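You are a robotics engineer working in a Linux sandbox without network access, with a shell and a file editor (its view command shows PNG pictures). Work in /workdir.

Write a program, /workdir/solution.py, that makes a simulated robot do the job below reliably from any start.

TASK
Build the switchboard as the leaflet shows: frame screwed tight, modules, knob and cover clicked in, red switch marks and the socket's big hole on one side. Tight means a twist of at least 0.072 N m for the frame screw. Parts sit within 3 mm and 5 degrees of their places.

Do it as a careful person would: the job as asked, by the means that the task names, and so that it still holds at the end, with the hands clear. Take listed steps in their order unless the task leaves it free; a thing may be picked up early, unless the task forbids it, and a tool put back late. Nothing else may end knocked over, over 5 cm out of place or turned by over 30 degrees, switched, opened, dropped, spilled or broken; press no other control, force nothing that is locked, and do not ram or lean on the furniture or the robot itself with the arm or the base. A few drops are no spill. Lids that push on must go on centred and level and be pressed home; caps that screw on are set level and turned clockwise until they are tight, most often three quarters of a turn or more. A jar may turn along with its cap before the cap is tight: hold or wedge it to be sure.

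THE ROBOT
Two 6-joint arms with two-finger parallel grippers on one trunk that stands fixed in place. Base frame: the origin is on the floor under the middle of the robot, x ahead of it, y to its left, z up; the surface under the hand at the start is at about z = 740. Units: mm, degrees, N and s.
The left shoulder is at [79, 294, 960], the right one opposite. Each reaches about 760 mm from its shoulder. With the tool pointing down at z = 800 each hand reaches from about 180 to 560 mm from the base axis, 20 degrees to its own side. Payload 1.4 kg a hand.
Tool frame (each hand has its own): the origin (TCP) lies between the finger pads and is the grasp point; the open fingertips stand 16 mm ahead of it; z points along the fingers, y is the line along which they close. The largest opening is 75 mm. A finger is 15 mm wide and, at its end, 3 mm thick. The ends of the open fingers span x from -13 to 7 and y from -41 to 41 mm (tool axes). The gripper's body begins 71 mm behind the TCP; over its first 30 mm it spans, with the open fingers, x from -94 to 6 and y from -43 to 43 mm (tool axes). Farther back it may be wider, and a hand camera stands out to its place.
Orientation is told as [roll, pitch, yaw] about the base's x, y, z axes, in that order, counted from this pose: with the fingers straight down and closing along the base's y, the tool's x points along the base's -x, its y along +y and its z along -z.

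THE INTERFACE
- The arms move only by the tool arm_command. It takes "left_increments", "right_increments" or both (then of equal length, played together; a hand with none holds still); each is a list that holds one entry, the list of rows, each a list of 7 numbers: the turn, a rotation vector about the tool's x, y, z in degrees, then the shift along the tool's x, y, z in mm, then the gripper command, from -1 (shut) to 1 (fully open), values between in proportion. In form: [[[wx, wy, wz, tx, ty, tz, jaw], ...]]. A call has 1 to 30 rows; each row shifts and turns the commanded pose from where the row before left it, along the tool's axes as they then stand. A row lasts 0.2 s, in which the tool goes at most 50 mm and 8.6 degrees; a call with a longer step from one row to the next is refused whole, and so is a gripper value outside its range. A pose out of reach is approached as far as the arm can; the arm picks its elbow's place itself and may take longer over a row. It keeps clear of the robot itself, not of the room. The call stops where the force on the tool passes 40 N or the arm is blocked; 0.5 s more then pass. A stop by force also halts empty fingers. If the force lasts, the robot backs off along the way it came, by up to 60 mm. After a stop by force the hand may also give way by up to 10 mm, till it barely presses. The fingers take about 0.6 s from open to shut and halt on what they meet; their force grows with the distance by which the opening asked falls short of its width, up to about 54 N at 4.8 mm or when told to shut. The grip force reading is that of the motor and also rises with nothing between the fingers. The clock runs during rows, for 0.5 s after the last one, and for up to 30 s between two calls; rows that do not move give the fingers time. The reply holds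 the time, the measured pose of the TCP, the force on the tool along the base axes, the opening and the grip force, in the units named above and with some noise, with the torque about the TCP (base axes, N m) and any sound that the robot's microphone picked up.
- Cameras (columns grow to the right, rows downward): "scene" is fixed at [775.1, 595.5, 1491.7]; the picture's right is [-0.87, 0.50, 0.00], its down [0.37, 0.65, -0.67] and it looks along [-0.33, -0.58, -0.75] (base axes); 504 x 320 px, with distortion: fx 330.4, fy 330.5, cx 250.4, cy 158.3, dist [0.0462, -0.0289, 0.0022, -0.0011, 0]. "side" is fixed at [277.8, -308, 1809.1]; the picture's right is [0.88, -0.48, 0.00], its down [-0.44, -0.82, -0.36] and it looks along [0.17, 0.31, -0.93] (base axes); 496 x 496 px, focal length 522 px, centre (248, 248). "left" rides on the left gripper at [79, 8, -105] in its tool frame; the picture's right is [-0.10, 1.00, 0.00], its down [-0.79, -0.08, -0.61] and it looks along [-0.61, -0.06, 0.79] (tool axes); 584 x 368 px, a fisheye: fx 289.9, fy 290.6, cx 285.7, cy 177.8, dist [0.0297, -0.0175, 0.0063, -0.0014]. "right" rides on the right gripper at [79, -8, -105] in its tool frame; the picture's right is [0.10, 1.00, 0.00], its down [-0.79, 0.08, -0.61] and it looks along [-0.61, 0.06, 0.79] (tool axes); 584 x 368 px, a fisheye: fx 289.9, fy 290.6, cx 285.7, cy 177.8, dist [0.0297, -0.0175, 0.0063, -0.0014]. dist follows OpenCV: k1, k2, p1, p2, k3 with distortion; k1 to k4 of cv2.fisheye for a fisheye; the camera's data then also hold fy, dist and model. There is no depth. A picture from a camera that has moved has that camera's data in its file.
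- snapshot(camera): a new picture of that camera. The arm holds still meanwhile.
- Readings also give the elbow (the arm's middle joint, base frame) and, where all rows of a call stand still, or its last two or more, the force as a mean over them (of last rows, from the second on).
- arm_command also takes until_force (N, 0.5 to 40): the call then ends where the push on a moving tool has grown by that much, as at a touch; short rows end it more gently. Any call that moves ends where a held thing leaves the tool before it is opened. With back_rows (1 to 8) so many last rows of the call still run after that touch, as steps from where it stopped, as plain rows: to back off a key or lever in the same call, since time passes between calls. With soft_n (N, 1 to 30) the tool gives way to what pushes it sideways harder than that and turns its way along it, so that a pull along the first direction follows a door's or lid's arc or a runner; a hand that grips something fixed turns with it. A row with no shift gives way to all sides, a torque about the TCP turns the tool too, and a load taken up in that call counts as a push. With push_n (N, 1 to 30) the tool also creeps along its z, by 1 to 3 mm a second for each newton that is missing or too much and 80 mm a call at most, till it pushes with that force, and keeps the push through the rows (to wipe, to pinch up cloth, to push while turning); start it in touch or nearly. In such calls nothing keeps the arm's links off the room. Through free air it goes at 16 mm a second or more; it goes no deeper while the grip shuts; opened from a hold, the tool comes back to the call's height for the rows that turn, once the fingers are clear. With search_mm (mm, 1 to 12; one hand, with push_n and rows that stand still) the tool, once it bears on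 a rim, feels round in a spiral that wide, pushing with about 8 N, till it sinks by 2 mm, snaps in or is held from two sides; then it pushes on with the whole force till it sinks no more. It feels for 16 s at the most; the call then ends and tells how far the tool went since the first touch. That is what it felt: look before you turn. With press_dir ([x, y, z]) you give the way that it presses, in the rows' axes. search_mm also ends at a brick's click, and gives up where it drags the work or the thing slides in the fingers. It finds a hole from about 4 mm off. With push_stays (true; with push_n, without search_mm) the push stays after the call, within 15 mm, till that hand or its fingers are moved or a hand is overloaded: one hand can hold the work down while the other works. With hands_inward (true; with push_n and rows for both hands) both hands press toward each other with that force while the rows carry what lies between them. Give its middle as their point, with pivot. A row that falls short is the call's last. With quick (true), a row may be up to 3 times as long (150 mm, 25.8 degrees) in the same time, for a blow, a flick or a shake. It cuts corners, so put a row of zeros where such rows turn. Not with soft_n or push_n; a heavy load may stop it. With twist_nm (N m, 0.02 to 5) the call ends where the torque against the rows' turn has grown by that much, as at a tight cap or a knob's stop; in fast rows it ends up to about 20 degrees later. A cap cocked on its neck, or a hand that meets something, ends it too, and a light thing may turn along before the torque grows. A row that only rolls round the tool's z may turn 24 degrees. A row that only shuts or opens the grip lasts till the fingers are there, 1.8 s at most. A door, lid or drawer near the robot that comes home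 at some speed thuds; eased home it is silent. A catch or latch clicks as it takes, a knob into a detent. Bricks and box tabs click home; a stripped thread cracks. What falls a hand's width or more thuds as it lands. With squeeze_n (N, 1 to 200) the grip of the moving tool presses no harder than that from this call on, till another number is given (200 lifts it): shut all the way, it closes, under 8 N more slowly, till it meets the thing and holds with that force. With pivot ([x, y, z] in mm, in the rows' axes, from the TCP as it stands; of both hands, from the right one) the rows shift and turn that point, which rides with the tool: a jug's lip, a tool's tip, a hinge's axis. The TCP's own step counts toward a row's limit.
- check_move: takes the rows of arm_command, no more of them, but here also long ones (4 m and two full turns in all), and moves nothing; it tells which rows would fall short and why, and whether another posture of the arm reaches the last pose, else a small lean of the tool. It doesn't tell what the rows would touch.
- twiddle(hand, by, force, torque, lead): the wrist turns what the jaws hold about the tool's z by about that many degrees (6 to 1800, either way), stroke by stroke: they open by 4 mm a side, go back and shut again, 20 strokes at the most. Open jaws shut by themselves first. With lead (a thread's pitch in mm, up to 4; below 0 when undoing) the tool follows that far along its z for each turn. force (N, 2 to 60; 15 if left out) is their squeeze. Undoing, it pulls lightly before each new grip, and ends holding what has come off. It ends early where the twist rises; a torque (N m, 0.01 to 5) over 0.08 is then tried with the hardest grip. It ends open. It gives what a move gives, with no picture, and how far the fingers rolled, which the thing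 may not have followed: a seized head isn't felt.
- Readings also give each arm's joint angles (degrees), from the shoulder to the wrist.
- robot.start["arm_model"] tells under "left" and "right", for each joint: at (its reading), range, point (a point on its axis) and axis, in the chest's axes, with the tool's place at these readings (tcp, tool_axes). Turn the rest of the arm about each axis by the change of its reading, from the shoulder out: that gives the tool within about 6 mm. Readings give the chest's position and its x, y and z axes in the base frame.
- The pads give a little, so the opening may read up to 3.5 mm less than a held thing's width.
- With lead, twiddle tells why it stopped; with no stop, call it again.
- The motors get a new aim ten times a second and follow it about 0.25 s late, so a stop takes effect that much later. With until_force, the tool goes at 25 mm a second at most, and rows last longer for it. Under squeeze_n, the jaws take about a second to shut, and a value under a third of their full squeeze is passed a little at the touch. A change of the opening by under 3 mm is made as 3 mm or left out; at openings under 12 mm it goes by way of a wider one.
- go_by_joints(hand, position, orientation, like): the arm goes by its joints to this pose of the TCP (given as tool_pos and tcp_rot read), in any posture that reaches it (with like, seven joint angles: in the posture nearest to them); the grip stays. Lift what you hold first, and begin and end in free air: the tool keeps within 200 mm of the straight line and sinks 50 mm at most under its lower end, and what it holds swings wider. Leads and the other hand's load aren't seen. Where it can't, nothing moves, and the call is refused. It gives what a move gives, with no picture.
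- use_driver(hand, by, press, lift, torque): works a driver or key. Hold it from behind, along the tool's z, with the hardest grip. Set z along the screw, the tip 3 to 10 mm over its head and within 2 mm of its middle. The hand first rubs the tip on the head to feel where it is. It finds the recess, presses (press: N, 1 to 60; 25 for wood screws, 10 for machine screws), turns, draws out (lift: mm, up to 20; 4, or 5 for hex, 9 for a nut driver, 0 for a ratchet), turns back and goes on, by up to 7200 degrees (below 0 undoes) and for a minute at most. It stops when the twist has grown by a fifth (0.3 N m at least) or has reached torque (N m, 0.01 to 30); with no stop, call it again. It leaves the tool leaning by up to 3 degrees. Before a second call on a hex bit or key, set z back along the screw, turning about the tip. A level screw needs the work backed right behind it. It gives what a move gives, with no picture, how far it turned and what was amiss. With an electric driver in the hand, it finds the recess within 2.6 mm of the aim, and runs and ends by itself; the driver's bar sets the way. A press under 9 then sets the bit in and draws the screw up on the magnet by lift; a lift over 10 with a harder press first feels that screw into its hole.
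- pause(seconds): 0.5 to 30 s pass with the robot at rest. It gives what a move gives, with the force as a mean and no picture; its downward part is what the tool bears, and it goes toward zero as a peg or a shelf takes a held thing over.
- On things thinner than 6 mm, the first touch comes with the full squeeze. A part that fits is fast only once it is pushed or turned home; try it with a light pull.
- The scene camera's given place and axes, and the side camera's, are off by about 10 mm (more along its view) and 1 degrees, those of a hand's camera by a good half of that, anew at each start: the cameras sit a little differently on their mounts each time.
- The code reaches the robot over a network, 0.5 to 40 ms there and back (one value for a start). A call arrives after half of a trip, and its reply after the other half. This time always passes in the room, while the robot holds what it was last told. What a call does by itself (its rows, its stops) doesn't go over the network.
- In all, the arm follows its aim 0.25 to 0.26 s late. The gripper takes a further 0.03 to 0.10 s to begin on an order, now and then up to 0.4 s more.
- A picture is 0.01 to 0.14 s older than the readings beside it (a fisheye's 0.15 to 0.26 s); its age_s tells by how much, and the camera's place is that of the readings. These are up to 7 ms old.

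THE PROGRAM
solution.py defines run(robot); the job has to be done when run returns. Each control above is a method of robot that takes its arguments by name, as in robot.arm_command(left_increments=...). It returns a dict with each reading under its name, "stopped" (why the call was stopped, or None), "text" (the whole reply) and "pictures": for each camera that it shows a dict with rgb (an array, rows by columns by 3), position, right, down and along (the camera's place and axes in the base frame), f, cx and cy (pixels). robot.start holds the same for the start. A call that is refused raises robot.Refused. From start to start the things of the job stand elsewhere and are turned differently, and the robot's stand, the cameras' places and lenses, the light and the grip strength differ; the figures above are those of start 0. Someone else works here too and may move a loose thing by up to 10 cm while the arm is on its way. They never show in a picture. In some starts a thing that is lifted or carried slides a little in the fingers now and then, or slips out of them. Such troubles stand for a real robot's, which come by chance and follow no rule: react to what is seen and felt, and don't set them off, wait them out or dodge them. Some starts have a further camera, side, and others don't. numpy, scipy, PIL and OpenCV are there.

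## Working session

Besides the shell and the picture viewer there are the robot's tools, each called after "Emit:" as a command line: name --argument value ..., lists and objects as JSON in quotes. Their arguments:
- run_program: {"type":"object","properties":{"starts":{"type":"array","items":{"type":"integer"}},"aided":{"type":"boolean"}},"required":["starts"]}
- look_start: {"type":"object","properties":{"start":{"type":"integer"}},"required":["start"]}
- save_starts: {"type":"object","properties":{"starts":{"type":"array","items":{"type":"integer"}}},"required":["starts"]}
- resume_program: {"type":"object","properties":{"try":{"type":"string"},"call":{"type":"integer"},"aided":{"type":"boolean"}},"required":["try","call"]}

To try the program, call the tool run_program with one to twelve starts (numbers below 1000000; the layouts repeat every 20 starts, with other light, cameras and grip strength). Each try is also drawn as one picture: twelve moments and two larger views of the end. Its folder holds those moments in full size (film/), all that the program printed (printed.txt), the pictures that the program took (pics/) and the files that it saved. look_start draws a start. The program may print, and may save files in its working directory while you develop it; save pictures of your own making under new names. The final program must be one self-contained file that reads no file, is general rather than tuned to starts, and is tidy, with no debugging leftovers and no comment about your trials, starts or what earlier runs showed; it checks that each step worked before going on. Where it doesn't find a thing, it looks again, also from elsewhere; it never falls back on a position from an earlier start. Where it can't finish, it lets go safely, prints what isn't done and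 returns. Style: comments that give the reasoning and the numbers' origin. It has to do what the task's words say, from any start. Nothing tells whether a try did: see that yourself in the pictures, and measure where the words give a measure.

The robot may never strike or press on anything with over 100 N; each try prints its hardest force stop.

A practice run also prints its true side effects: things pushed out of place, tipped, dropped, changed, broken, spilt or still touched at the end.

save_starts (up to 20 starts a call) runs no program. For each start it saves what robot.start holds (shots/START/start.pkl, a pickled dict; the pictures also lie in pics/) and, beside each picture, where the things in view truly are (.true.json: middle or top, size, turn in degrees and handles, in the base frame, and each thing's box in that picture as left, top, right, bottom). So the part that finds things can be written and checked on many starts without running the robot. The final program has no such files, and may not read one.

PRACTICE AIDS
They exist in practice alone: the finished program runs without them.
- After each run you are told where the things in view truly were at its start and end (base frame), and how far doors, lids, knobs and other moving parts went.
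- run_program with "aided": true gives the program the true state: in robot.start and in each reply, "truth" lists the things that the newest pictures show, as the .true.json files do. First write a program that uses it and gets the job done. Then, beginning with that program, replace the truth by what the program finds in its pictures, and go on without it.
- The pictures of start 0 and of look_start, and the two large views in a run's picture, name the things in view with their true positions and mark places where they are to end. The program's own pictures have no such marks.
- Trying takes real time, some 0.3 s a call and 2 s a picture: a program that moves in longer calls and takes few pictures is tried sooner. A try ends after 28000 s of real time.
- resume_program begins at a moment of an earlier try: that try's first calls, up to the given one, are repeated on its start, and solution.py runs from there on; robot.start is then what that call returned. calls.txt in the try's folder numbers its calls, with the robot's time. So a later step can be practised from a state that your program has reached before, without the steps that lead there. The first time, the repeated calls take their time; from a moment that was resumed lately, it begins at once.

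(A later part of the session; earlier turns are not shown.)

View /workdir/dev/m.png

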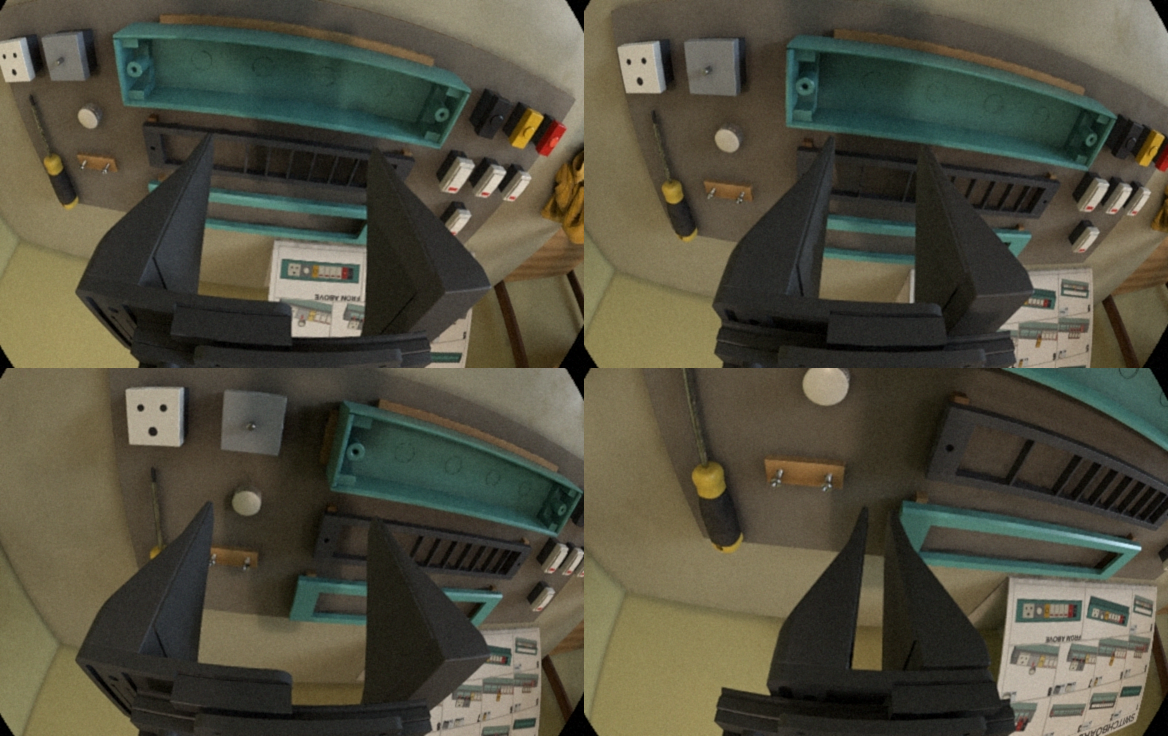

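Emit:
run_program --starts '[209]' --aided true

```text
start 209: the program ran to its end; ended at 36 s after 26 calls; force stops 0; side effects: none; picture: runs/065_start209/film.png
truly, at the start (base frame, mm): module frame middle [575.0, -75.0, 763.0], turned -90.0 degrees; fuse module middle [460.0, 145.0, 765.0], turned -90.0 degrees; indicator module middle [460.0, 265.0, 765.0], turned -90.0 degrees; switch module middle [550.0, 145.0, 765.0], turned -90.0 degrees; switch module middle [550.0, 205.0, 765.0], turned -90.0 degrees; switch module middle [550.0, 265.0, 765.0], turned -90.0 degrees; switch module middle [640.0, 205.0, 765.0], turned -90.0 degrees; bell module middle [460.0, 205.0, 765.0], turned -90.0 degrees; dimmer module middle [460.0, -310.0, 768.0], turned -90.0 degrees; socket module middle [460.0, -395.0, 763.0], turned -90.0 degrees; dimmer knob middle [545.0, -310.0, 756.0], turned -90.0 degrees; cover plate middle [680.0, -75.0, 763.0], turned -90.0 degrees; yellow t-shirt middle [549.0, 492.0, 772.0], its own corners (two of the hem, then the upper outer ends) [[545.0, 571.0, 741.0], [553.0, 499.0, 741.0], [451.0, 443.0, 741.0], [626.0, 547.0, 741.0]], the middle of its top edge [526.0, 408.0, 745.0], 20% lying open; cross screwdriver middle [620.0, -410.0, 763.0], turned -180.0 degrees
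truly, at the end (base frame, mm): module frame middle [575.0, -75.0, 763.0], turned -90.0 degrees; frame screw middle [625.0, -305.0, 759.0], turned -90.0 degrees; frame screw middle [625.0, -345.0, 759.0], turned -90.0 degrees; fuse module middle [460.0, 145.0, 765.0], turned -90.0 degrees; indicator module middle [460.0, 265.0, 765.0], turned -90.0 degrees; switch module middle [550.0, 145.0, 765.0], turned -90.0 degrees; switch module middle [550.0, 205.0, 765.0], turned -90.0 degrees; switch module middle [550.0, 265.0, 765.0], turned -90.0 degrees; switch module middle [640.0, 205.0, 765.0], turned -90.0 degrees; bell module middle [460.0, 205.0, 765.0], turned -90.0 degrees; dimmer module middle [460.0, -310.0, 768.0], turned -90.0 degrees; socket module middle [460.0, -395.0, 763.0], turned -90.0 degrees; dimmer knob middle [545.0, -310.0, 756.0], turned -90.0 degrees; cover plate middle [680.0, -75.0, 763.0], turned -90.0 degrees; yellow t-shirt middle [549.0, 492.0, 772.0], its own corners (two of the hem, then the upper outer ends) [[545.0, 571.0, 741.0], [553.0, 499.0, 741.0], [451.0, 443.0, 741.0], [626.0, 547.0, 741.0]], the middle of its top edge [526.0, 408.0, 745.0], 20% lying open; switchboard leaflet middle [862.0, 152.0, 873.0], turned -90.0 degrees
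[('case', 470.0, -75.0), ('rails', 470.0, -75.0), ('knob', 545.0, -310.0), ('switch', 550.0, 145.0), ('switch', 551.0, 205.0), ('bell', 460.0, 205.0), ('switch', 551.0, 266.0), ('indicator', 460.0, 266.0), ('socket', 460.0, -310.0), ('block', 624.0, -325.0), ('switch', 640.0, 205.0), ('dimmer', 460.0, -395.0), ('fuse', 460.0, 144.0), ('frame', 576.0, -76.0), ('cover', 680.0, -76.0)]
26 real 83 s
```

```bash
cd /workdir && wc -l src/*.py && cat dev/x.py && cat runs/065_start209/log.txt | head -80
```

```text
   96 src/10_base.py
  214 src/20_shapes.py
  285 src/30_pictures.py
  272 src/40_arm.py
  373 src/50_scene.py
  354 src/60_handling.py
  393 src/70_job.py
 1987 total

RESUME=None
def steps(job):
    _spot=Scene.spot; _like=likeness
    def like(pictures,thing,scene):
        v=_like(pictures,thing,scene); log('   cand',thing.kind,rel(JOB.scene,thing.pose)[:3,3],'yaw %.0f q %.2f like %.2f'%(yaw_of(thing.pose),thing.quality,v)); return v
    globals()['likeness']=like
    def spot(self,pictures,wanted,rough=False):
        r=_spot(self,pictures,wanted,rough); log('SPOT',job.robot.n,wanted,'->',[(t.kind,rel(self,t.pose)[:2,3].round().tolist()) for t in r]); return r
    Scene.spot=spot
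    all_steps(job,0,0)
    _print([(t.kind,*rel(job.scene,t.pose)[:2,3].round().tolist()) for t in job.scene.things])
CHECKPOINT k00 0 t 0
0 STEP 0 finding the parts
1 l 5 tip [295.  330.3 914.7] lag [ 0.5 -0.3 -1.7] F [-0.2  0.4  1. ] Tz -0.06 w 74.9 g 0.1   move<go<park
2 r 14 tip [436.8 -80.3 903.6] lag [-0.   0.4 -0.9] F [-10.6  -7.   -3.9] Tz 0.09 w 74.9 g 0.0   move<go<travel
3 r 1 tip [437.3 -80.  904. ] lag [-0.5  0.2 -1.3] F [-1.7 -2.8 -1.2] Tz 0.04 w 74.9 g 0.0   rest<stand_over<survey
   cand case [466.1 -72.7 747.8] yaw -3 q 0.87 like 0.56
SPOT 4 {'case': 1} -> [('case', [466.0, -73.0])]
4 LOOK right [ 0.2 -0.6  0.3  1.3 -0.4 -0.3] cas:0.8 rai:0.8
     moved case 0.81 [ 0.3 -4.  -0.   0.   0.   0.1] [470. -75. 748.][0. 0. 0.] true [470.0, -75.0, 768.0] yaw -90.0 tilt 0 z [748.0, 788.0]
     moved rails 0.83 [ 0.1 -3.9  0.   0.  -0.   0.2] [469.8 -74.9 748. ][ 0. -0.  0.] 
   cand indicator [460.5 265.7 748. ] yaw -6 q 0.83 like 0.73
   cand switch [549.6 144.1 748. ] yaw -4 q 0.96 like 0.78
   cand switch [549.7 144.1 748. ] yaw 176 q 0.82 like 0.72
   cand switch [549.6 203.6 748. ] yaw -3 q 0.92 like 0.73
   cand switch [549.6 203.6 748. ] yaw 176 q 0.79 like 0.69
   cand switch [549.5 263.6 748. ] yaw -0 q 0.84 like 0.72
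   cand switch [549.6 263.6 748. ] yaw 179 q 0.72 like 0.67
   cand bell [460.3 205.7 748.1] yaw -4 q 0.95 like 0.67
   cand dimmer [ 460.3 -310.4  748. ] yaw -93 q 0.81 like 0.59
   cand dimmer [ 460.1 -310.7  747.9] yaw -3 q 0.88 like 0.61
   cand socket [ 460.3 -310.5  748. ] yaw -93 q 0.77 like 0.67
   cand socket [ 460.1 -310.6  748.1] yaw -3 q 0.85 like 0.68
   cand socket [ 460.3 -310.5  748. ] yaw 88 q 0.78 like 0.66
   cand socket [ 460.1 -310.7  748. ] yaw 177 q 0.85 like 0.68
   cand knob [ 544.3 -309.5  748. ] yaw -0 q 0.85 like 0.90
   cand block [ 622.8 -324.4  748. ] yaw -3 q 0.69 like 0.71
SPOT 4 {'fuse': 1, 'indicator': 1, 'switch': 4, 'bell': 1, 'dimmer': 1, 'socket': 1, 'knob': 1, 'block': 1} -> [('knob', [544.0, -310.0]), ('switch', [550.0, 144.0]), ('switch', [550.0, 204.0]), ('bell', [460.0, 206.0]), ('switch', [550.0, 264.0]), ('indicator', [461.0, 266.0]), ('socket', [460.0, -311.0]), ('block', [623.0, -324.0])]
4 LOOK right [ 0.5 -0.2 -0.  -0.  -0.1 -0. ] cas:0.8 rai:0.8 kno:0.8 swi:1.0 swi:0.9 bel:1.0 swi:0.9 ind:0.9 soc:0.8 blo:0.7
5 r 3 tip [ 454.2 -168.2  889.8] lag [-0.6 -1.   3.3] F [5.2 2.2 0.4] Tz -0.1 w 40.0 g 0.0   move<go<travel
6 r 1 tip [ 454.1 -168.4  889.9] lag [-0.5 -0.8  3.1] F [3.6 1.4 0.9] Tz -0.03 w 40.0 g 0.1   rest<stand_over<survey
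7 LOOK right [ 4.2  0.  -0.1 -0.3 -0.2 -0.3] cas:0.8 rai:0.9 kno:1.0 swi:0.9 swi:1.0 bel:0.9 swi:0.9 ind:0.9 soc:0.8 blo:0.8
     moved block 0.79 [ 0.8 -0.5 -0.  -0.  -0.   0.5] [ 623.5 -325.1  748. ][-0.   0.  -0.1] 
   cand switch [638.9 202.4 748. ] yaw -3 q 0.98 like 0.86
   cand switch [639.2 202.7 747.9] yaw 177 q 0.79 like 0.81
   cand dimmer [ 459.8 -395.6  748.1] yaw -92 q 0.68 like 0.70
SPOT 7 {'fuse': 1, 'switch': 1, 'dimmer': 1} -> [('switch', [639.0, 202.0]), ('dimmer', [460.0, -396.0])]
7 LOOK right [ 0.3  0.   0.1 -0.  -0.1 -0. ] cas:0.8 rai:0.9 kno:1.0 swi:0.9 swi:1.0 bel:0.9 swi:1.0 ind:1.0 soc:0.8 blo:0.8 swi:1.0 dim:0.7
8 r 4 tip [ 467.7 -278.6  894.6] lag [ 0.7  0.4 -1.6] F [-5.2  0.7 -0.3] Tz -0.04 w 74.9 g 0.0   move<go<travel
9 r 1 tip [ 467.8 -279.   894.6] lag [ 0.5  0.8 -1.6] F [-3.1  0.3 -0.1] Tz -0.06 w 74.9 g 0.0   rest<stand_over<survey
10 LOOK right [ 1.5 -1.6 -0.  -0.1 -0.  -0.2] cas:0.9 rai:0.8 kno:0.9 swi:0.9 swi:0.9 soc:0.7 blo:0.7 swi:1.0 dim:0.6
SPOT 10 {'fuse': 1} -> []
10 LOOK right [ 0.  -0.   0.2 -0.  -0.  -0. ] cas:0.9 rai:0.8 kno:0.9 swi:0.9 swi:0.9 soc:0.7 blo:0.7 swi:1.0 dim:0.6
11 r 4 tip [ 569.  -273.2  839.7] lag [ 3.3 -0.1 -2.3] F [-11.3  -0.8  -0.5] Tz -0.02 w 9.4 g 0.1   move<go<travel
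12 r 1 tip [ 569.1 -273.1  839.8] lag [ 3.1 -0.2 -2.4] F [-5.3  0.1 -0.7] Tz 0.05 w 9.4 g 0.2   rest<stand_over<survey
13 LOOK right [ 3.3 -1.9  0.1  0.2 -0.4  0. ] cas:0.9 rai:0.7 kno:1.0 blo:0.9
SPOT 13 {'fuse': 1} -> []
13 LOOK right [ 0.4 -0.2 -0.1  0.  -0.3  0. ] cas:0.9 rai:1.0 kno:1.0 blo:0.9
14 r 9 tip [ 311.8 -334.2  912.1] lag [-1.5 -0.4  0.9] F [2.9 0.5 1.7] Tz 0.01 w 9.4 g 0.1   move<go<park
15 l 9 tip [434.8  82.7 904.4] lag [-1.  -1.6 -1.7] F [-10.1   5.7  -2.7] Tz 0.03 w 74.9 g 0.0   move<go<travel
16 l 1 tip [434.1  82.3 901.8] lag [-0.3 -1.2  0.9] F [-8.2  4.9 -3. ] Tz 0.05 w 74.9 g 0.0   rest<stand_over<survey
17 LOOK left [-5.   8.1  2.1 -1.5  4.1  3.7] cas:1.0 rai:0.9 kno:1.0 swi:0.8 swi:0.9 bel:0.9 swi:0.9 ind:1.0 soc:0.8 blo:0.9
   cand fuse [460.5 144.9 748. ] yaw -3 q 0.79 like 0.76
   cand fuse [ 456.9 -261.2  748. ] yaw -5 q 0.68 like 0.44
SPOT 17 {'fuse': 1} -> [('fuse', [461.0, 145.0])]
17 LOOK left [ 0.2  0.1 -0.1 -0.1 -0.  -0. ] cas:0.9 rai:0.9 kno:1.0 swi:0.8 swi:0.9 bel:0.9 swi:0.9 ind:1.0 soc:0.8 blo:0.8 fus:0.8
18 l 3 tip [438.4 171.4 891.3] lag [0.2 0.2 1.7] F [ 5.7 -1.8  1.8] Tz 0.07 w 40.0 g 0.1   move<go<travel
19 l 1 tip [438.4 172.3 891.4] lag [ 0.3 -0.7  1.7] F [ 3.1 -1.3  0.9] Tz 0.04 w 40.0 g 0.0   rest<stand_over<survey
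20 LOOK left [-2.7 -2.  -0.3  0.1  0.1 -0.1] cas:0.9 rai:0.9 kno:1.0 swi:1.0 swi:0.8 bel:1.0 swi:0.8 ind:0.9 blo:0.9 swi:0.9 fus:0.7
20 LOOK left [-0.2 -0.3 -0.2  0.   0.  -0. ] cas:0.9 rai:0.9 kno:1.0 swi:1.0 swi:0.8 bel:1.0 swi:0.8 ind:1.0 blo:0.9 swi:1.0 fus:0.8
21 l 4 tip [443.5 282.4 890.6] lag [ 0.6 -0.3  2.5] F [5.1 0.5 1.7] Tz 0.09 w 74.9 g 0.0   move<go<travel
22 l 1 tip [443.4 282.9 890.5] lag [ 0.6 -0.8  2.6] F [ 2.5 -0.9  0.9] Tz 0.02 w 74.9 g 0.0   rest<stand_over<survey
23 LOOK left [-2.7 -2.  -0.4  0.4 -0.1 -0.1] cas:0.9 rai:0.9 swi:0.9 swi:0.7 bel:0.8 swi:1.0 ind:1.0 swi:0.9 fus:0.9
23 LOOK left [-0.1 -0.3 -0.1  0.  -0.  -0. ] cas:0.8 rai:0.9 swi:0.9 swi:0.7 bel:0.8 swi:1.0 ind:1.0 swi:0.9 fus:0.9
24 l 4 tip [544.6 284.9 836.8] lag [1.5 1.5 0.9] F [-12.1  -0.4  -2. ] Tz 0.03 w 9.4 g 0.0   move<go<travel
25 l 1 tip [544.4 284.9 836.7] lag [1.7 1.5 1. ] F [-9.   0.2 -2.5] Tz 0.01 w 9.4 g 0.0   rest<stand_over<survey
26 LOOK left [-0.4 -2.2 -1.3  0.1  0.1  0.2] cas:0.7 rai:1.0 swi:0.9 swi:0.9 bel:1.0 swi:1.0 ind:1.0 swi:0.8 fus:1.0
26 LOOK left [ 0.  -0.3 -0.1 -0.   0.   0. ] cas:0.6 rai:1.0 swi:0.9 swi:0.9 bel:1.0 swi:1.0 ind:1.0 swi:0.8 fus:1.0
   cand frame [575.7 -75.8 756.6] yaw -2 q 0.80 like 0.54
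   cand frame [575.6 -75.8 756.6] yaw 178 q 0.74 like 0.47
   cand frame [575.7 -75.8 756.6] yaw -2 q 0.80 like 0.54
   cand frame [575.7 -75.8 756.6] yaw -2 q 0.80 like 0.54
   cand frame [575.6 -75.8 756.7] yaw 178 q 0.74 like 0.47
   cand frame [575.7 -75.8 756.6] yaw -2 q 0.80 like 0.54
   cand frame [575.6 -75.8 756.7] yaw 178 q 0.73 like 0.47
   cand cover [680.1 -75.5 756.6] yaw -3 q 0.70 like 0.51
   cand cover [680.1 -75.6 756.6] yaw -3 q 0.70 like 0.51
   cand cover [680.1 -75.5 756.6] yaw -3 q 0.69 like 0.51
   cand cover [682.6 -93.1 754.3] yaw -2 q 0.51 like 0.41
   cand cover [680.5 -71.5 756.2] yaw -3 q 0.61 like 0.50
SPOT 26 {'frame': 1, 'cover': 1} -> [('frame', [576.0, -76.0]), ('cover', [680.0, -76.0])]
```

```bash
cd /workdir && cat src/50_scene.py
```

```text
# ----------------------------------------------------------------------------
# What is known of the scene
# ----------------------------------------------------------------------------

# The table is at about 740 and the board is 8 mm thick.  An error here is harmless: it is
# taken up by the arms' feet, as all poses are measured against the things on the board.
BOARD_TOP = 748.0
AREA = (250, 800, -600, 600)  # x and y range in which the arms could get at anything
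# For each kind: its material, the height of its broad top face, the height of the foot over
# the board, and the turns and the shifts along y after which most of its edges still fit.
Looks = namedtuple('Looks', 'material top foot turns shifts', defaults=(0, (0,), (0,)))
LOOKS = {
    'case': Looks('teal', 39),
    'cover': Looks('teal', 9, 10, (0,), (0, -28, 28)),
    'frame': Looks('dark', FRAME_HEIGHT, 10, (0, 180), (0, -25, 25)),
    'bell': Looks('yellow', CAP_TOP),
    'indicator': Looks('red', CAP_TOP),
    'socket': Looks('white', CAP_TOP, 0, (0, 90, 180, 270)),
    'switch': Looks('white', CAP_TOP, 0, (0, 180)),
    'dimmer': Looks('grey', CAP_TOP, 0, (0, 90)),
    'knob': Looks('white', 14.3),
    'block': Looks('wood', 7.4),
    'fuse': Looks('dark', CAP_TOP),
}
STANDING = spread(4, 4, 0.2, 0.2, 0.2, 4)  # a thing just found, flat on the board
SLID = spread(0.5, 0.2, 4, 0.7, 7, 0.5)    # a thing that has slid down or swung in the pads
# The share of a thing's edges that a picture shows.  Chance gives about 0.2, a thing of a
# like shape up to 0.55.
SEEN, SURELY_SEEN = 0.45, 0.65
LIKE = 0.5  # the least correlation with its expected colours


class Thing:
    """A shape at a place."""

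    def __init__(self, kind, where):
        self.kind, self.shape, self.pose = kind, SHAPES[kind], where
        self.quality = 0.0  # of its fit in the last picture
        self.grip = self.grip_covariance = None  # while held: its pose in the tool frame
        self.home = where   # where it was picked up

    def about_pads(self, covariance):
        """The covariance of its pose for one that holds at the fingertips."""
        lever = carried(pose(apply(inverse(self.grip), FINGER_TIP)), np.eye(4))
        return lever @ covariance @ lever.T

    def hit(self, eye, rays):
        return self.shape.hit(apply(inverse(self.pose), eye), rays @ self.pose[:3, :3])

    def covers(self, points, margin=0.0):
        """Which points lie over or under the thing."""
        flat = apply(inverse(self.pose), points)[..., :2]
        return (np.abs(flat) < self.shape.most[:2] + margin).all(-1)


def log_colour(rgb):
    """Opponent colours of the logarithm: their differences stay the same in a shadow."""
    return np.log(np.asarray(rgb, np.float32) + 12) @ OPPONENTS.T


def likeness(pictures, thing, scene):
    """The correlation between the pictures and the colours expected on and round the thing."""
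    corners = np.array(list(product(*zip(thing.shape.least - 3, thing.shape.most + 3))))
    sums = np.zeros(3)
    for picture in pictures:
        box = picture.project(apply(thing.pose, corners))
        low, high = np.clip([box.min(0), box.max(0)], 0, picture.size)
        gap = max(1.0, np.sqrt(np.prod(high - low) / 5000))
        pixels = np.stack(np.meshgrid(*map(np.arange, low, high, (gap, gap))), -1).reshape(-1, 2)
        pixels = pixels[picture.shows(pixels)]
        rays = picture.rays(pixels)
        distance, material, face = picture.cast(rays, scene)
        own = thing.hit(picture.pose[:3, 3], rays)[0]
        use = np.isinf(distance) | (own <= distance)
        if (use & np.isfinite(own)).sum() >= 20:
            expected = log_colour(shaded(material[use], face[use]))
            seen = log_colour(sample(picture.rgb, pixels[use]))
            expected, seen = expected - expected.mean(0), seen - seen.mean(0)
            sums += gap ** 2 * np.sum([expected * seen, expected ** 2, seen ** 2], (1, 2))
    return float(sums[0] / np.sqrt(sums[1] * sums[2] + 1e-9))


class Plan:
    """A picture laid out as a map at any height, to search it for outlines."""

    CELL = 2.0

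    def __init__(self, picture):
        self.picture, self.maps = picture, {}
        x, y = np.meshgrid(np.arange(*AREA[:2], self.CELL), np.arange(*AREA[2:], self.CELL),
                           indexing='ij')
        self.grid = np.stack([x, y, 0 * x], -1)
        width, height = picture.size
        coarse = np.stack(np.meshgrid(np.arange(0, width, 4.0), np.arange(0, height, 4.0)), -1)
        hand = np.isfinite(picture.hand_distance(picture.rays(coarse.reshape(-1, 2))))
        self.hand = hand.reshape(coarse.shape[:2]).astype(np.float32)
        self.colour = log_colour(cv2.GaussianBlur(picture.rgb, (0, 0), 0.7))

    def at(self, z):
        """The map at that height; what the picture does not show is NaN."""
        if z not in self.maps:
            pixels = self.picture.project(self.grid + [0, 0, z])
            colour = sample(self.colour, pixels).astype(np.float32)
            hidden = sample(self.hand, pixels / 4)[..., 0] > 0.2
            colour[hidden | ~self.picture.shows(pixels)] = np.nan
            self.maps[z] = colour
        return self.maps[z]

    def candidates(self, kind, others, count):
        """Merit and pose of places where the colour steps all round as from board to thing."""
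        looks, half = LOOKS[kind], SHAPES[kind].most[:2]
        foot = BOARD_TOP + looks.foot
        top, ground = self.at(foot + looks.top), self.at(foot)
        step = log_colour(COLOURS[looks.material]) - log_colour(COLOURS['board'])
        if len(SHAPES[kind].low):
            t = np.linspace(-0.8, 0.8, 5)[:, None]
            normals = np.repeat([(1, 0), (-1, 0), (0, 1), (0, -1)], len(t), 0)
            rim = (normals + np.tile(t, (4, 1)) * np.abs(normals[:, ::-1])) * half
            yaws = np.arange(-90, 90, min(10, np.degrees(4 / half.max())))
        else:
            t = np.linspace(0, 2 * np.pi, 20, endpoint=False)
            normals = np.c_[np.cos(t), np.sin(t)]
            rim, yaws = normals * half, [0]

        # Until the camera is known, the map's scale may be off by some percent.
        depth = np.maximum(4, 0.07 * np.abs((rim * normals).sum(1)))[:, None]

        def agreement(seen):
            """How well steps of colour match the expected one, up to 1."""
            along = seen @ step / norm(step) ** 2
            across = np.linalg.norm(seen - along[..., None] * step, axis=-1) / norm(step)
            tolerance = 0.35 + 0.5 * np.abs(along)
            return np.clip(2 * along, -0.5, 1) * np.exp(-(across / tolerance) ** 2)

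        def merit(cells, yaw):
            """The mean agreement round the outline; a hidden stretch counts a little."""
            rotation = turn((0, 0, yaw))[:2, :2]
            inner, outer = (
                np.rint((rim + side * depth * normals) @ rotation.T / self.CELL).astype(int)
                for side in SIDES)
            last = np.array(top.shape[:2]) - 1
            inner, outer = (tuple(np.clip(cells[:, None] + offsets, 0, last).T)
                            for offsets in (inner, outer))
            # Toward the camera the thing's side shows, and the board begins at its foot.
            toward = self.picture.pose[:2, 3] - self.grid[inner][..., :2]
            facing = (toward * (normals @ rotation.T)[:, None]).sum(-1) > 0
            good = agreement(top[inner] - np.where(facing[..., None], ground[outer], top[outer]))
            return np.where(np.isnan(good), 0.3, good).mean(0)

        # Only places that have more of the thing's colour than their surroundings are tried.
        size = half.min() / self.CELL
        shown = cv2.blur(np.isfinite(top[..., 0]).astype(np.float32), (61, 61))
        around = cv2.blur(np.nan_to_num(top), (61, 61)) / (shown[..., None] + 1e-6)
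        tint = np.nan_to_num(np.maximum(agreement(top - around), 0))
        tint = cv2.GaussianBlur(tint, (0, 0), size if half.max() > 100 else size / 2)
        for other in others:
            tint[other.covers(self.grid + [0, 0, foot], 4)] = 0
        stride = 2 if half.max() > 100 else 1
        tint = tint[::stride, ::stride]
        cells = stride * np.argwhere(tint > max(0.1, np.sort(tint, None)[-5000]))
        scores = np.array([merit(cells, yaw) for yaw in yaws]).reshape(len(yaws), -1)
        best, found = scores.max(0), []
        while len(found) < count and len(best) and best.max() > 0.35:
            k = best.argmax()
            near = np.linalg.norm(cells - cells[k], axis=1) * self.CELL < 1.5 * half.min()
            x, y, _ = self.grid[tuple(cells[near & (best > best[k] - 0.04)].T)].mean(0)
            found.append((best[k], upright(x, y, foot, yaws[scores[:, k].argmax()])))
            best[near] = 0
        return found


def fit_alone(pictures, thing, scene, covariance, prior=None):
    """Fit one thing with the cameras taken as known.  Returns its new covariance."""
    prior = thing.pose if prior is None else prior
    for reach, sigmas in ((5, (2.5, 1.8, 1.3)), (3, (1.0, 0.8, 0.7))):
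        outlines = [Outline(picture, thing, scene).search(reach) for picture in pictures]
        posterior = fine_fit(outlines, [thing], [prior], covariance, sigmas)
    matched = np.concatenate([outline.matched() for outline in outlines])
    thing.quality = float(matched.mean()) if len(matched) >= 12 else 0.0
    return posterior


class Scene:
    """The things' poses and the arms' errors, as one Kalman filter fed by the hand cameras."""

    def __init__(self, arms):
        self.arms, self.things = arms, []
        self.slots, self.covariance = {}, np.zeros((0, 0))
        self.last_seen = {}  # for each kind, where one went missing
        for arm in arms:
            self.enter(arm, spread(*ERROR_SIGMAS))

    def enter(self, owner, covariance):
        """Start the bookkeeping on an arm or a thing, or start it afresh."""
        if owner not in self.slots:
            self.slots[owner] = len(self.covariance) + np.arange(len(covariance))
            self.covariance = np.pad(self.covariance, (0, len(covariance)))
        slot = self.slots[owner]
        self.covariance[slot] = self.covariance[:, slot] = 0
        self.covariance[np.ix_(slot, slot)] = covariance

    def put(self, thing, covariance):
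        if thing not in self.things:
            self.things.append(thing)
        self.enter(thing, covariance)
        return thing

    def forget(self, thing):
        self.things.remove(thing)
        self.last_seen[thing.kind] = thing.pose

    def loosen(self, things, covariance):
        """Allow that these things have moved together, along the first one's axes."""
        gains = np.vstack([carried(things[0].pose, thing.pose) for thing in things])
        slot = np.concatenate([self.slots[t] for t in things])
        self.covariance[np.ix_(slot, slot)] += gains @ covariance @ gains.T

    def of_kind(self, kind):
        return [thing for thing in self.things if thing.kind == kind]

    def carry_along(self, arm, tool):
        if arm.held is not None:
            arm.held.pose = tool @ arm.held.grip

    def look(self, arm, picture=None):
        """Take a picture and correct the arm's error and the poses of all that it shows."""
        picture = picture or arm.picture()
        local, keep = self.slots[arm][LOCAL], arm.nearness(arm.reading)
        arm.error[LOCAL] *= keep
        arm.looked_at = arm.reading
        self.covariance[local] *= keep
        self.covariance[:, local] *= keep
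        self.covariance[np.ix_(local, local)] += (1.05 - keep ** 2) * spread(*LOCAL_SIGMAS)
        for each in self.arms:
            self.carry_along(each, each.pose)
        camera_gains = arm.camera_gains()
        priors = {picture: arm.pose @ arm.mount, **{thing: thing.pose for thing in self.things}}

        def link(things):
            """The matrix that takes the filter's state to the camera's and these things' steps."""
            matrix = np.zeros((6 + 6 * len(things), len(self.covariance)))
            matrix[:6, self.slots[arm]] = camera_gains
            for k, thing in enumerate(things, 1):
                matrix[6 * k:6 * k + 6, self.slots[thing]] = np.eye(6)
            covariance = matrix @ self.covariance @ matrix.T
            covariance[:6, :6] += spread(0.4, 0.4, 0.4, 0.15, 0.15, 0.15)  # the arm trembles
            return matrix, covariance

        def outlines(things, gap=2.5):
            self.carry_along(arm, picture.pose @ inverse(arm.mount))
            found = [Outline(picture, thing, self.things, gap) for thing in things]
            return [outline for outline in found if len(outline.points) >= 30 / gap]

        def blur(found, mover, covariance):
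            """By how many pixels the edges may be off."""
            gains = np.vstack([outline.gains_of(mover) for outline in found])
            return np.sqrt(np.mean((gains @ covariance * gains).sum(1)))

        # What is off by more than two pixels or so is fitted roughly: the camera, then the things.
        for thing in self.things:
            thing.quality = 0.0
        found = outlines([thing for thing in self.things if thing.grip is None], 5)
        if found:
            covariance = link([])[1]
            for scale in (1.0, 0.4, 0.15):
                if blur(found, picture, covariance * scale) > 1.8:
                    rough_fit(found, picture, covariance * scale)
                    found = outlines([outline.thing for outline in found], 5)
        for outline in found:
            covariance = link([outline.thing])[1][6:, 6:]
            if blur([outline], outline.thing, covariance) > 2.5:
                rough_fit([outline], outline.thing, covariance, 900)
        # Then all together, ever more narrowly; a thing that does not fit drops out.
        for reach, sigmas, least in ((6, (3, 2, 1.5, 1), 0.3), (3, (1, 0.8, 0.7), SEEN),
                                     (0, (0.7,), 0)):
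            if reach:
                found = [outline.search(reach) for outline in outlines([o.thing for o in found])]
            movers = [picture] + [outline.thing for outline in found]
            matrix, prior = link(movers[1:])
            posterior = fine_fit(found, movers, [priors[m] for m in movers], prior, sigmas)
            for outline in found:
                outline.thing.quality = float(outline.matched().mean())
            found = [outline for outline in found if outline.thing.quality >= least]

        # The fit stands for a measurement; pass it on to all that is correlated with it.
        gain = self.covariance @ matrix.T @ np.linalg.inv(prior)
        change = gain @ np.concatenate([between(priors[m], m.pose) for m in movers])
        self.covariance -= gain @ (prior - posterior) @ gain.T
        self.covariance = (self.covariance + self.covariance.T) / 2
        for each in self.arms:
            each.error += change[self.slots[each]]
        for thing in self.things:
            thing.pose = moved(priors[thing], change[self.slots[thing]])

        tool = picture.pose @ inverse(arm.mount)
        self.carry_along(arm, tool)
        if arm.held is not None:
            self.fit_held(picture, arm.held, tool)
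            self.carry_along(arm, arm.pose)
        return picture

    def fit_held(self, picture, held, tool):
        """See how a thing sits in the fingers.  One camera tells its depth poorly, so it is
        taken to have slid only if it no longer fits, and that fits clearly better."""
        prior = held.pose
        covariance = fit_alone([picture], held, self.things, held.grip_covariance)
        # The knob's glossy top mirrors the hand, which leaves too little outline to tell by.
        if held.quality < SEEN + 0.1 and held.kind != 'knob':
            fits = [(held.quality + 0.15, held.quality, held.pose, covariance)]
            wide = held.grip_covariance + held.about_pads(SLID)
            for rough in False, True:
                held.pose = prior
                if rough:
                    rough_fit([Outline(picture, held, self.things)], held, wide)
                covariance = fit_alone([picture], held, self.things, wide, prior)
                fits.append((held.quality, held.quality, held.pose, covariance))
            _, held.quality, held.pose, covariance = max(fits, key=lambda fit: fit[0])
        if held.quality >= SEEN:
            held.grip, held.grip_covariance = inverse(tool) @ held.pose, covariance

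    def spot(self, pictures, wanted, rough=False):
        """Things in the pictures that are not yet in the scene, up to a count for each kind."""
        plans, found = [Plan(picture) for picture in pictures], []
        for kind, count in wanted.items():
            # The cover shows fewer of its bevelled edges, but nothing else is like it.
            strictness = 0.78 if kind == 'cover' else 1
            covariance = STANDING + spread(0, 0, 0.2 * LOOKS[kind].foot, 0, 0, 0)
            if rough:  # the camera's own error shows as a raised or tilted thing
                covariance = spread(10, 10, 15, 3, 3, 3)
            guesses = [guess for plan in plans
                       for guess in plan.candidates(kind, self.things, count + 2)]
            tried = []
            for _, guess in sorted(guesses, key=lambda entry: -entry[0]):
                if len(tried) == count + 2 or any(norm((guess - t)[:3, 3]) < 12 for t in tried):
                    continue
                tried.append(guess)
                for yaw, shift in product(LOOKS[kind].turns, LOOKS[kind].shifts):
                    thing = Thing(kind, moved(guess, (0, shift, 0, 0, 0, yaw)))
                    scene = self.things + [thing]
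                    outlines = [Outline(picture, thing, scene, 4) for picture in pictures]
                    if rough_fit(outlines, thing, covariance, 1500) > 0.1:
                        fit_alone(pictures, thing, scene, covariance)
                    if thing.quality >= strictness * SURELY_SEEN:
                        like = likeness(pictures, thing, scene)
                        found += [(thing.quality + like, thing)] * (like >= strictness * LIKE)
        spotted = []
        for _, thing in sorted(found, key=lambda entry: -entry[0]):
            if (sum(other.kind == thing.kind for other in spotted) < wanted[thing.kind]
                    and not any(other.covers(thing.pose[:3, 3]) or thing.covers(other.pose[:3, 3])
                                for other in spotted)):
                spotted.append(thing)
        return spotted

    def missing(self, wanted):
        counts = {kind: count - len(self.of_kind(kind)) for kind, count in wanted.items()}
        return {kind: count for kind, count in counts.items() if count > 0}

    def search(self, pictures, wanted):
        """Add those of the wanted things, a count for each kind, that the pictures show."""
        for thing in self.spot(pictures, self.missing(wanted)) if self.missing(wanted) else ():
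            self.put(thing, spread(3, 3, 0.2 + 0.15 * LOOKS[thing.kind].foot, 0.2, 0.2, 2))

    def search_case(self, arm, picture):
        """The case comes first, as the cameras are located by it.  It lies between rails."""
        for case in self.spot([picture], {'case': 1}, rough=True):
            flat = upright(*case.pose[:2, 3], BOARD_TOP, yaw_of(case.pose))
            picture.pose, case.pose = flat @ inverse(case.pose) @ picture.pose, flat
            self.put(case, spread(0.1, 0.1, 0.1, 0.02, 0.02, 0.02))
            self.put(Thing('rails', flat), spread(1, 1, 0.1, 0.1, 0.1, 0.3))
            self.loosen(self.things, spread(20, 20, 0, 0, 0, 4))
            self.look(arm, picture)
```

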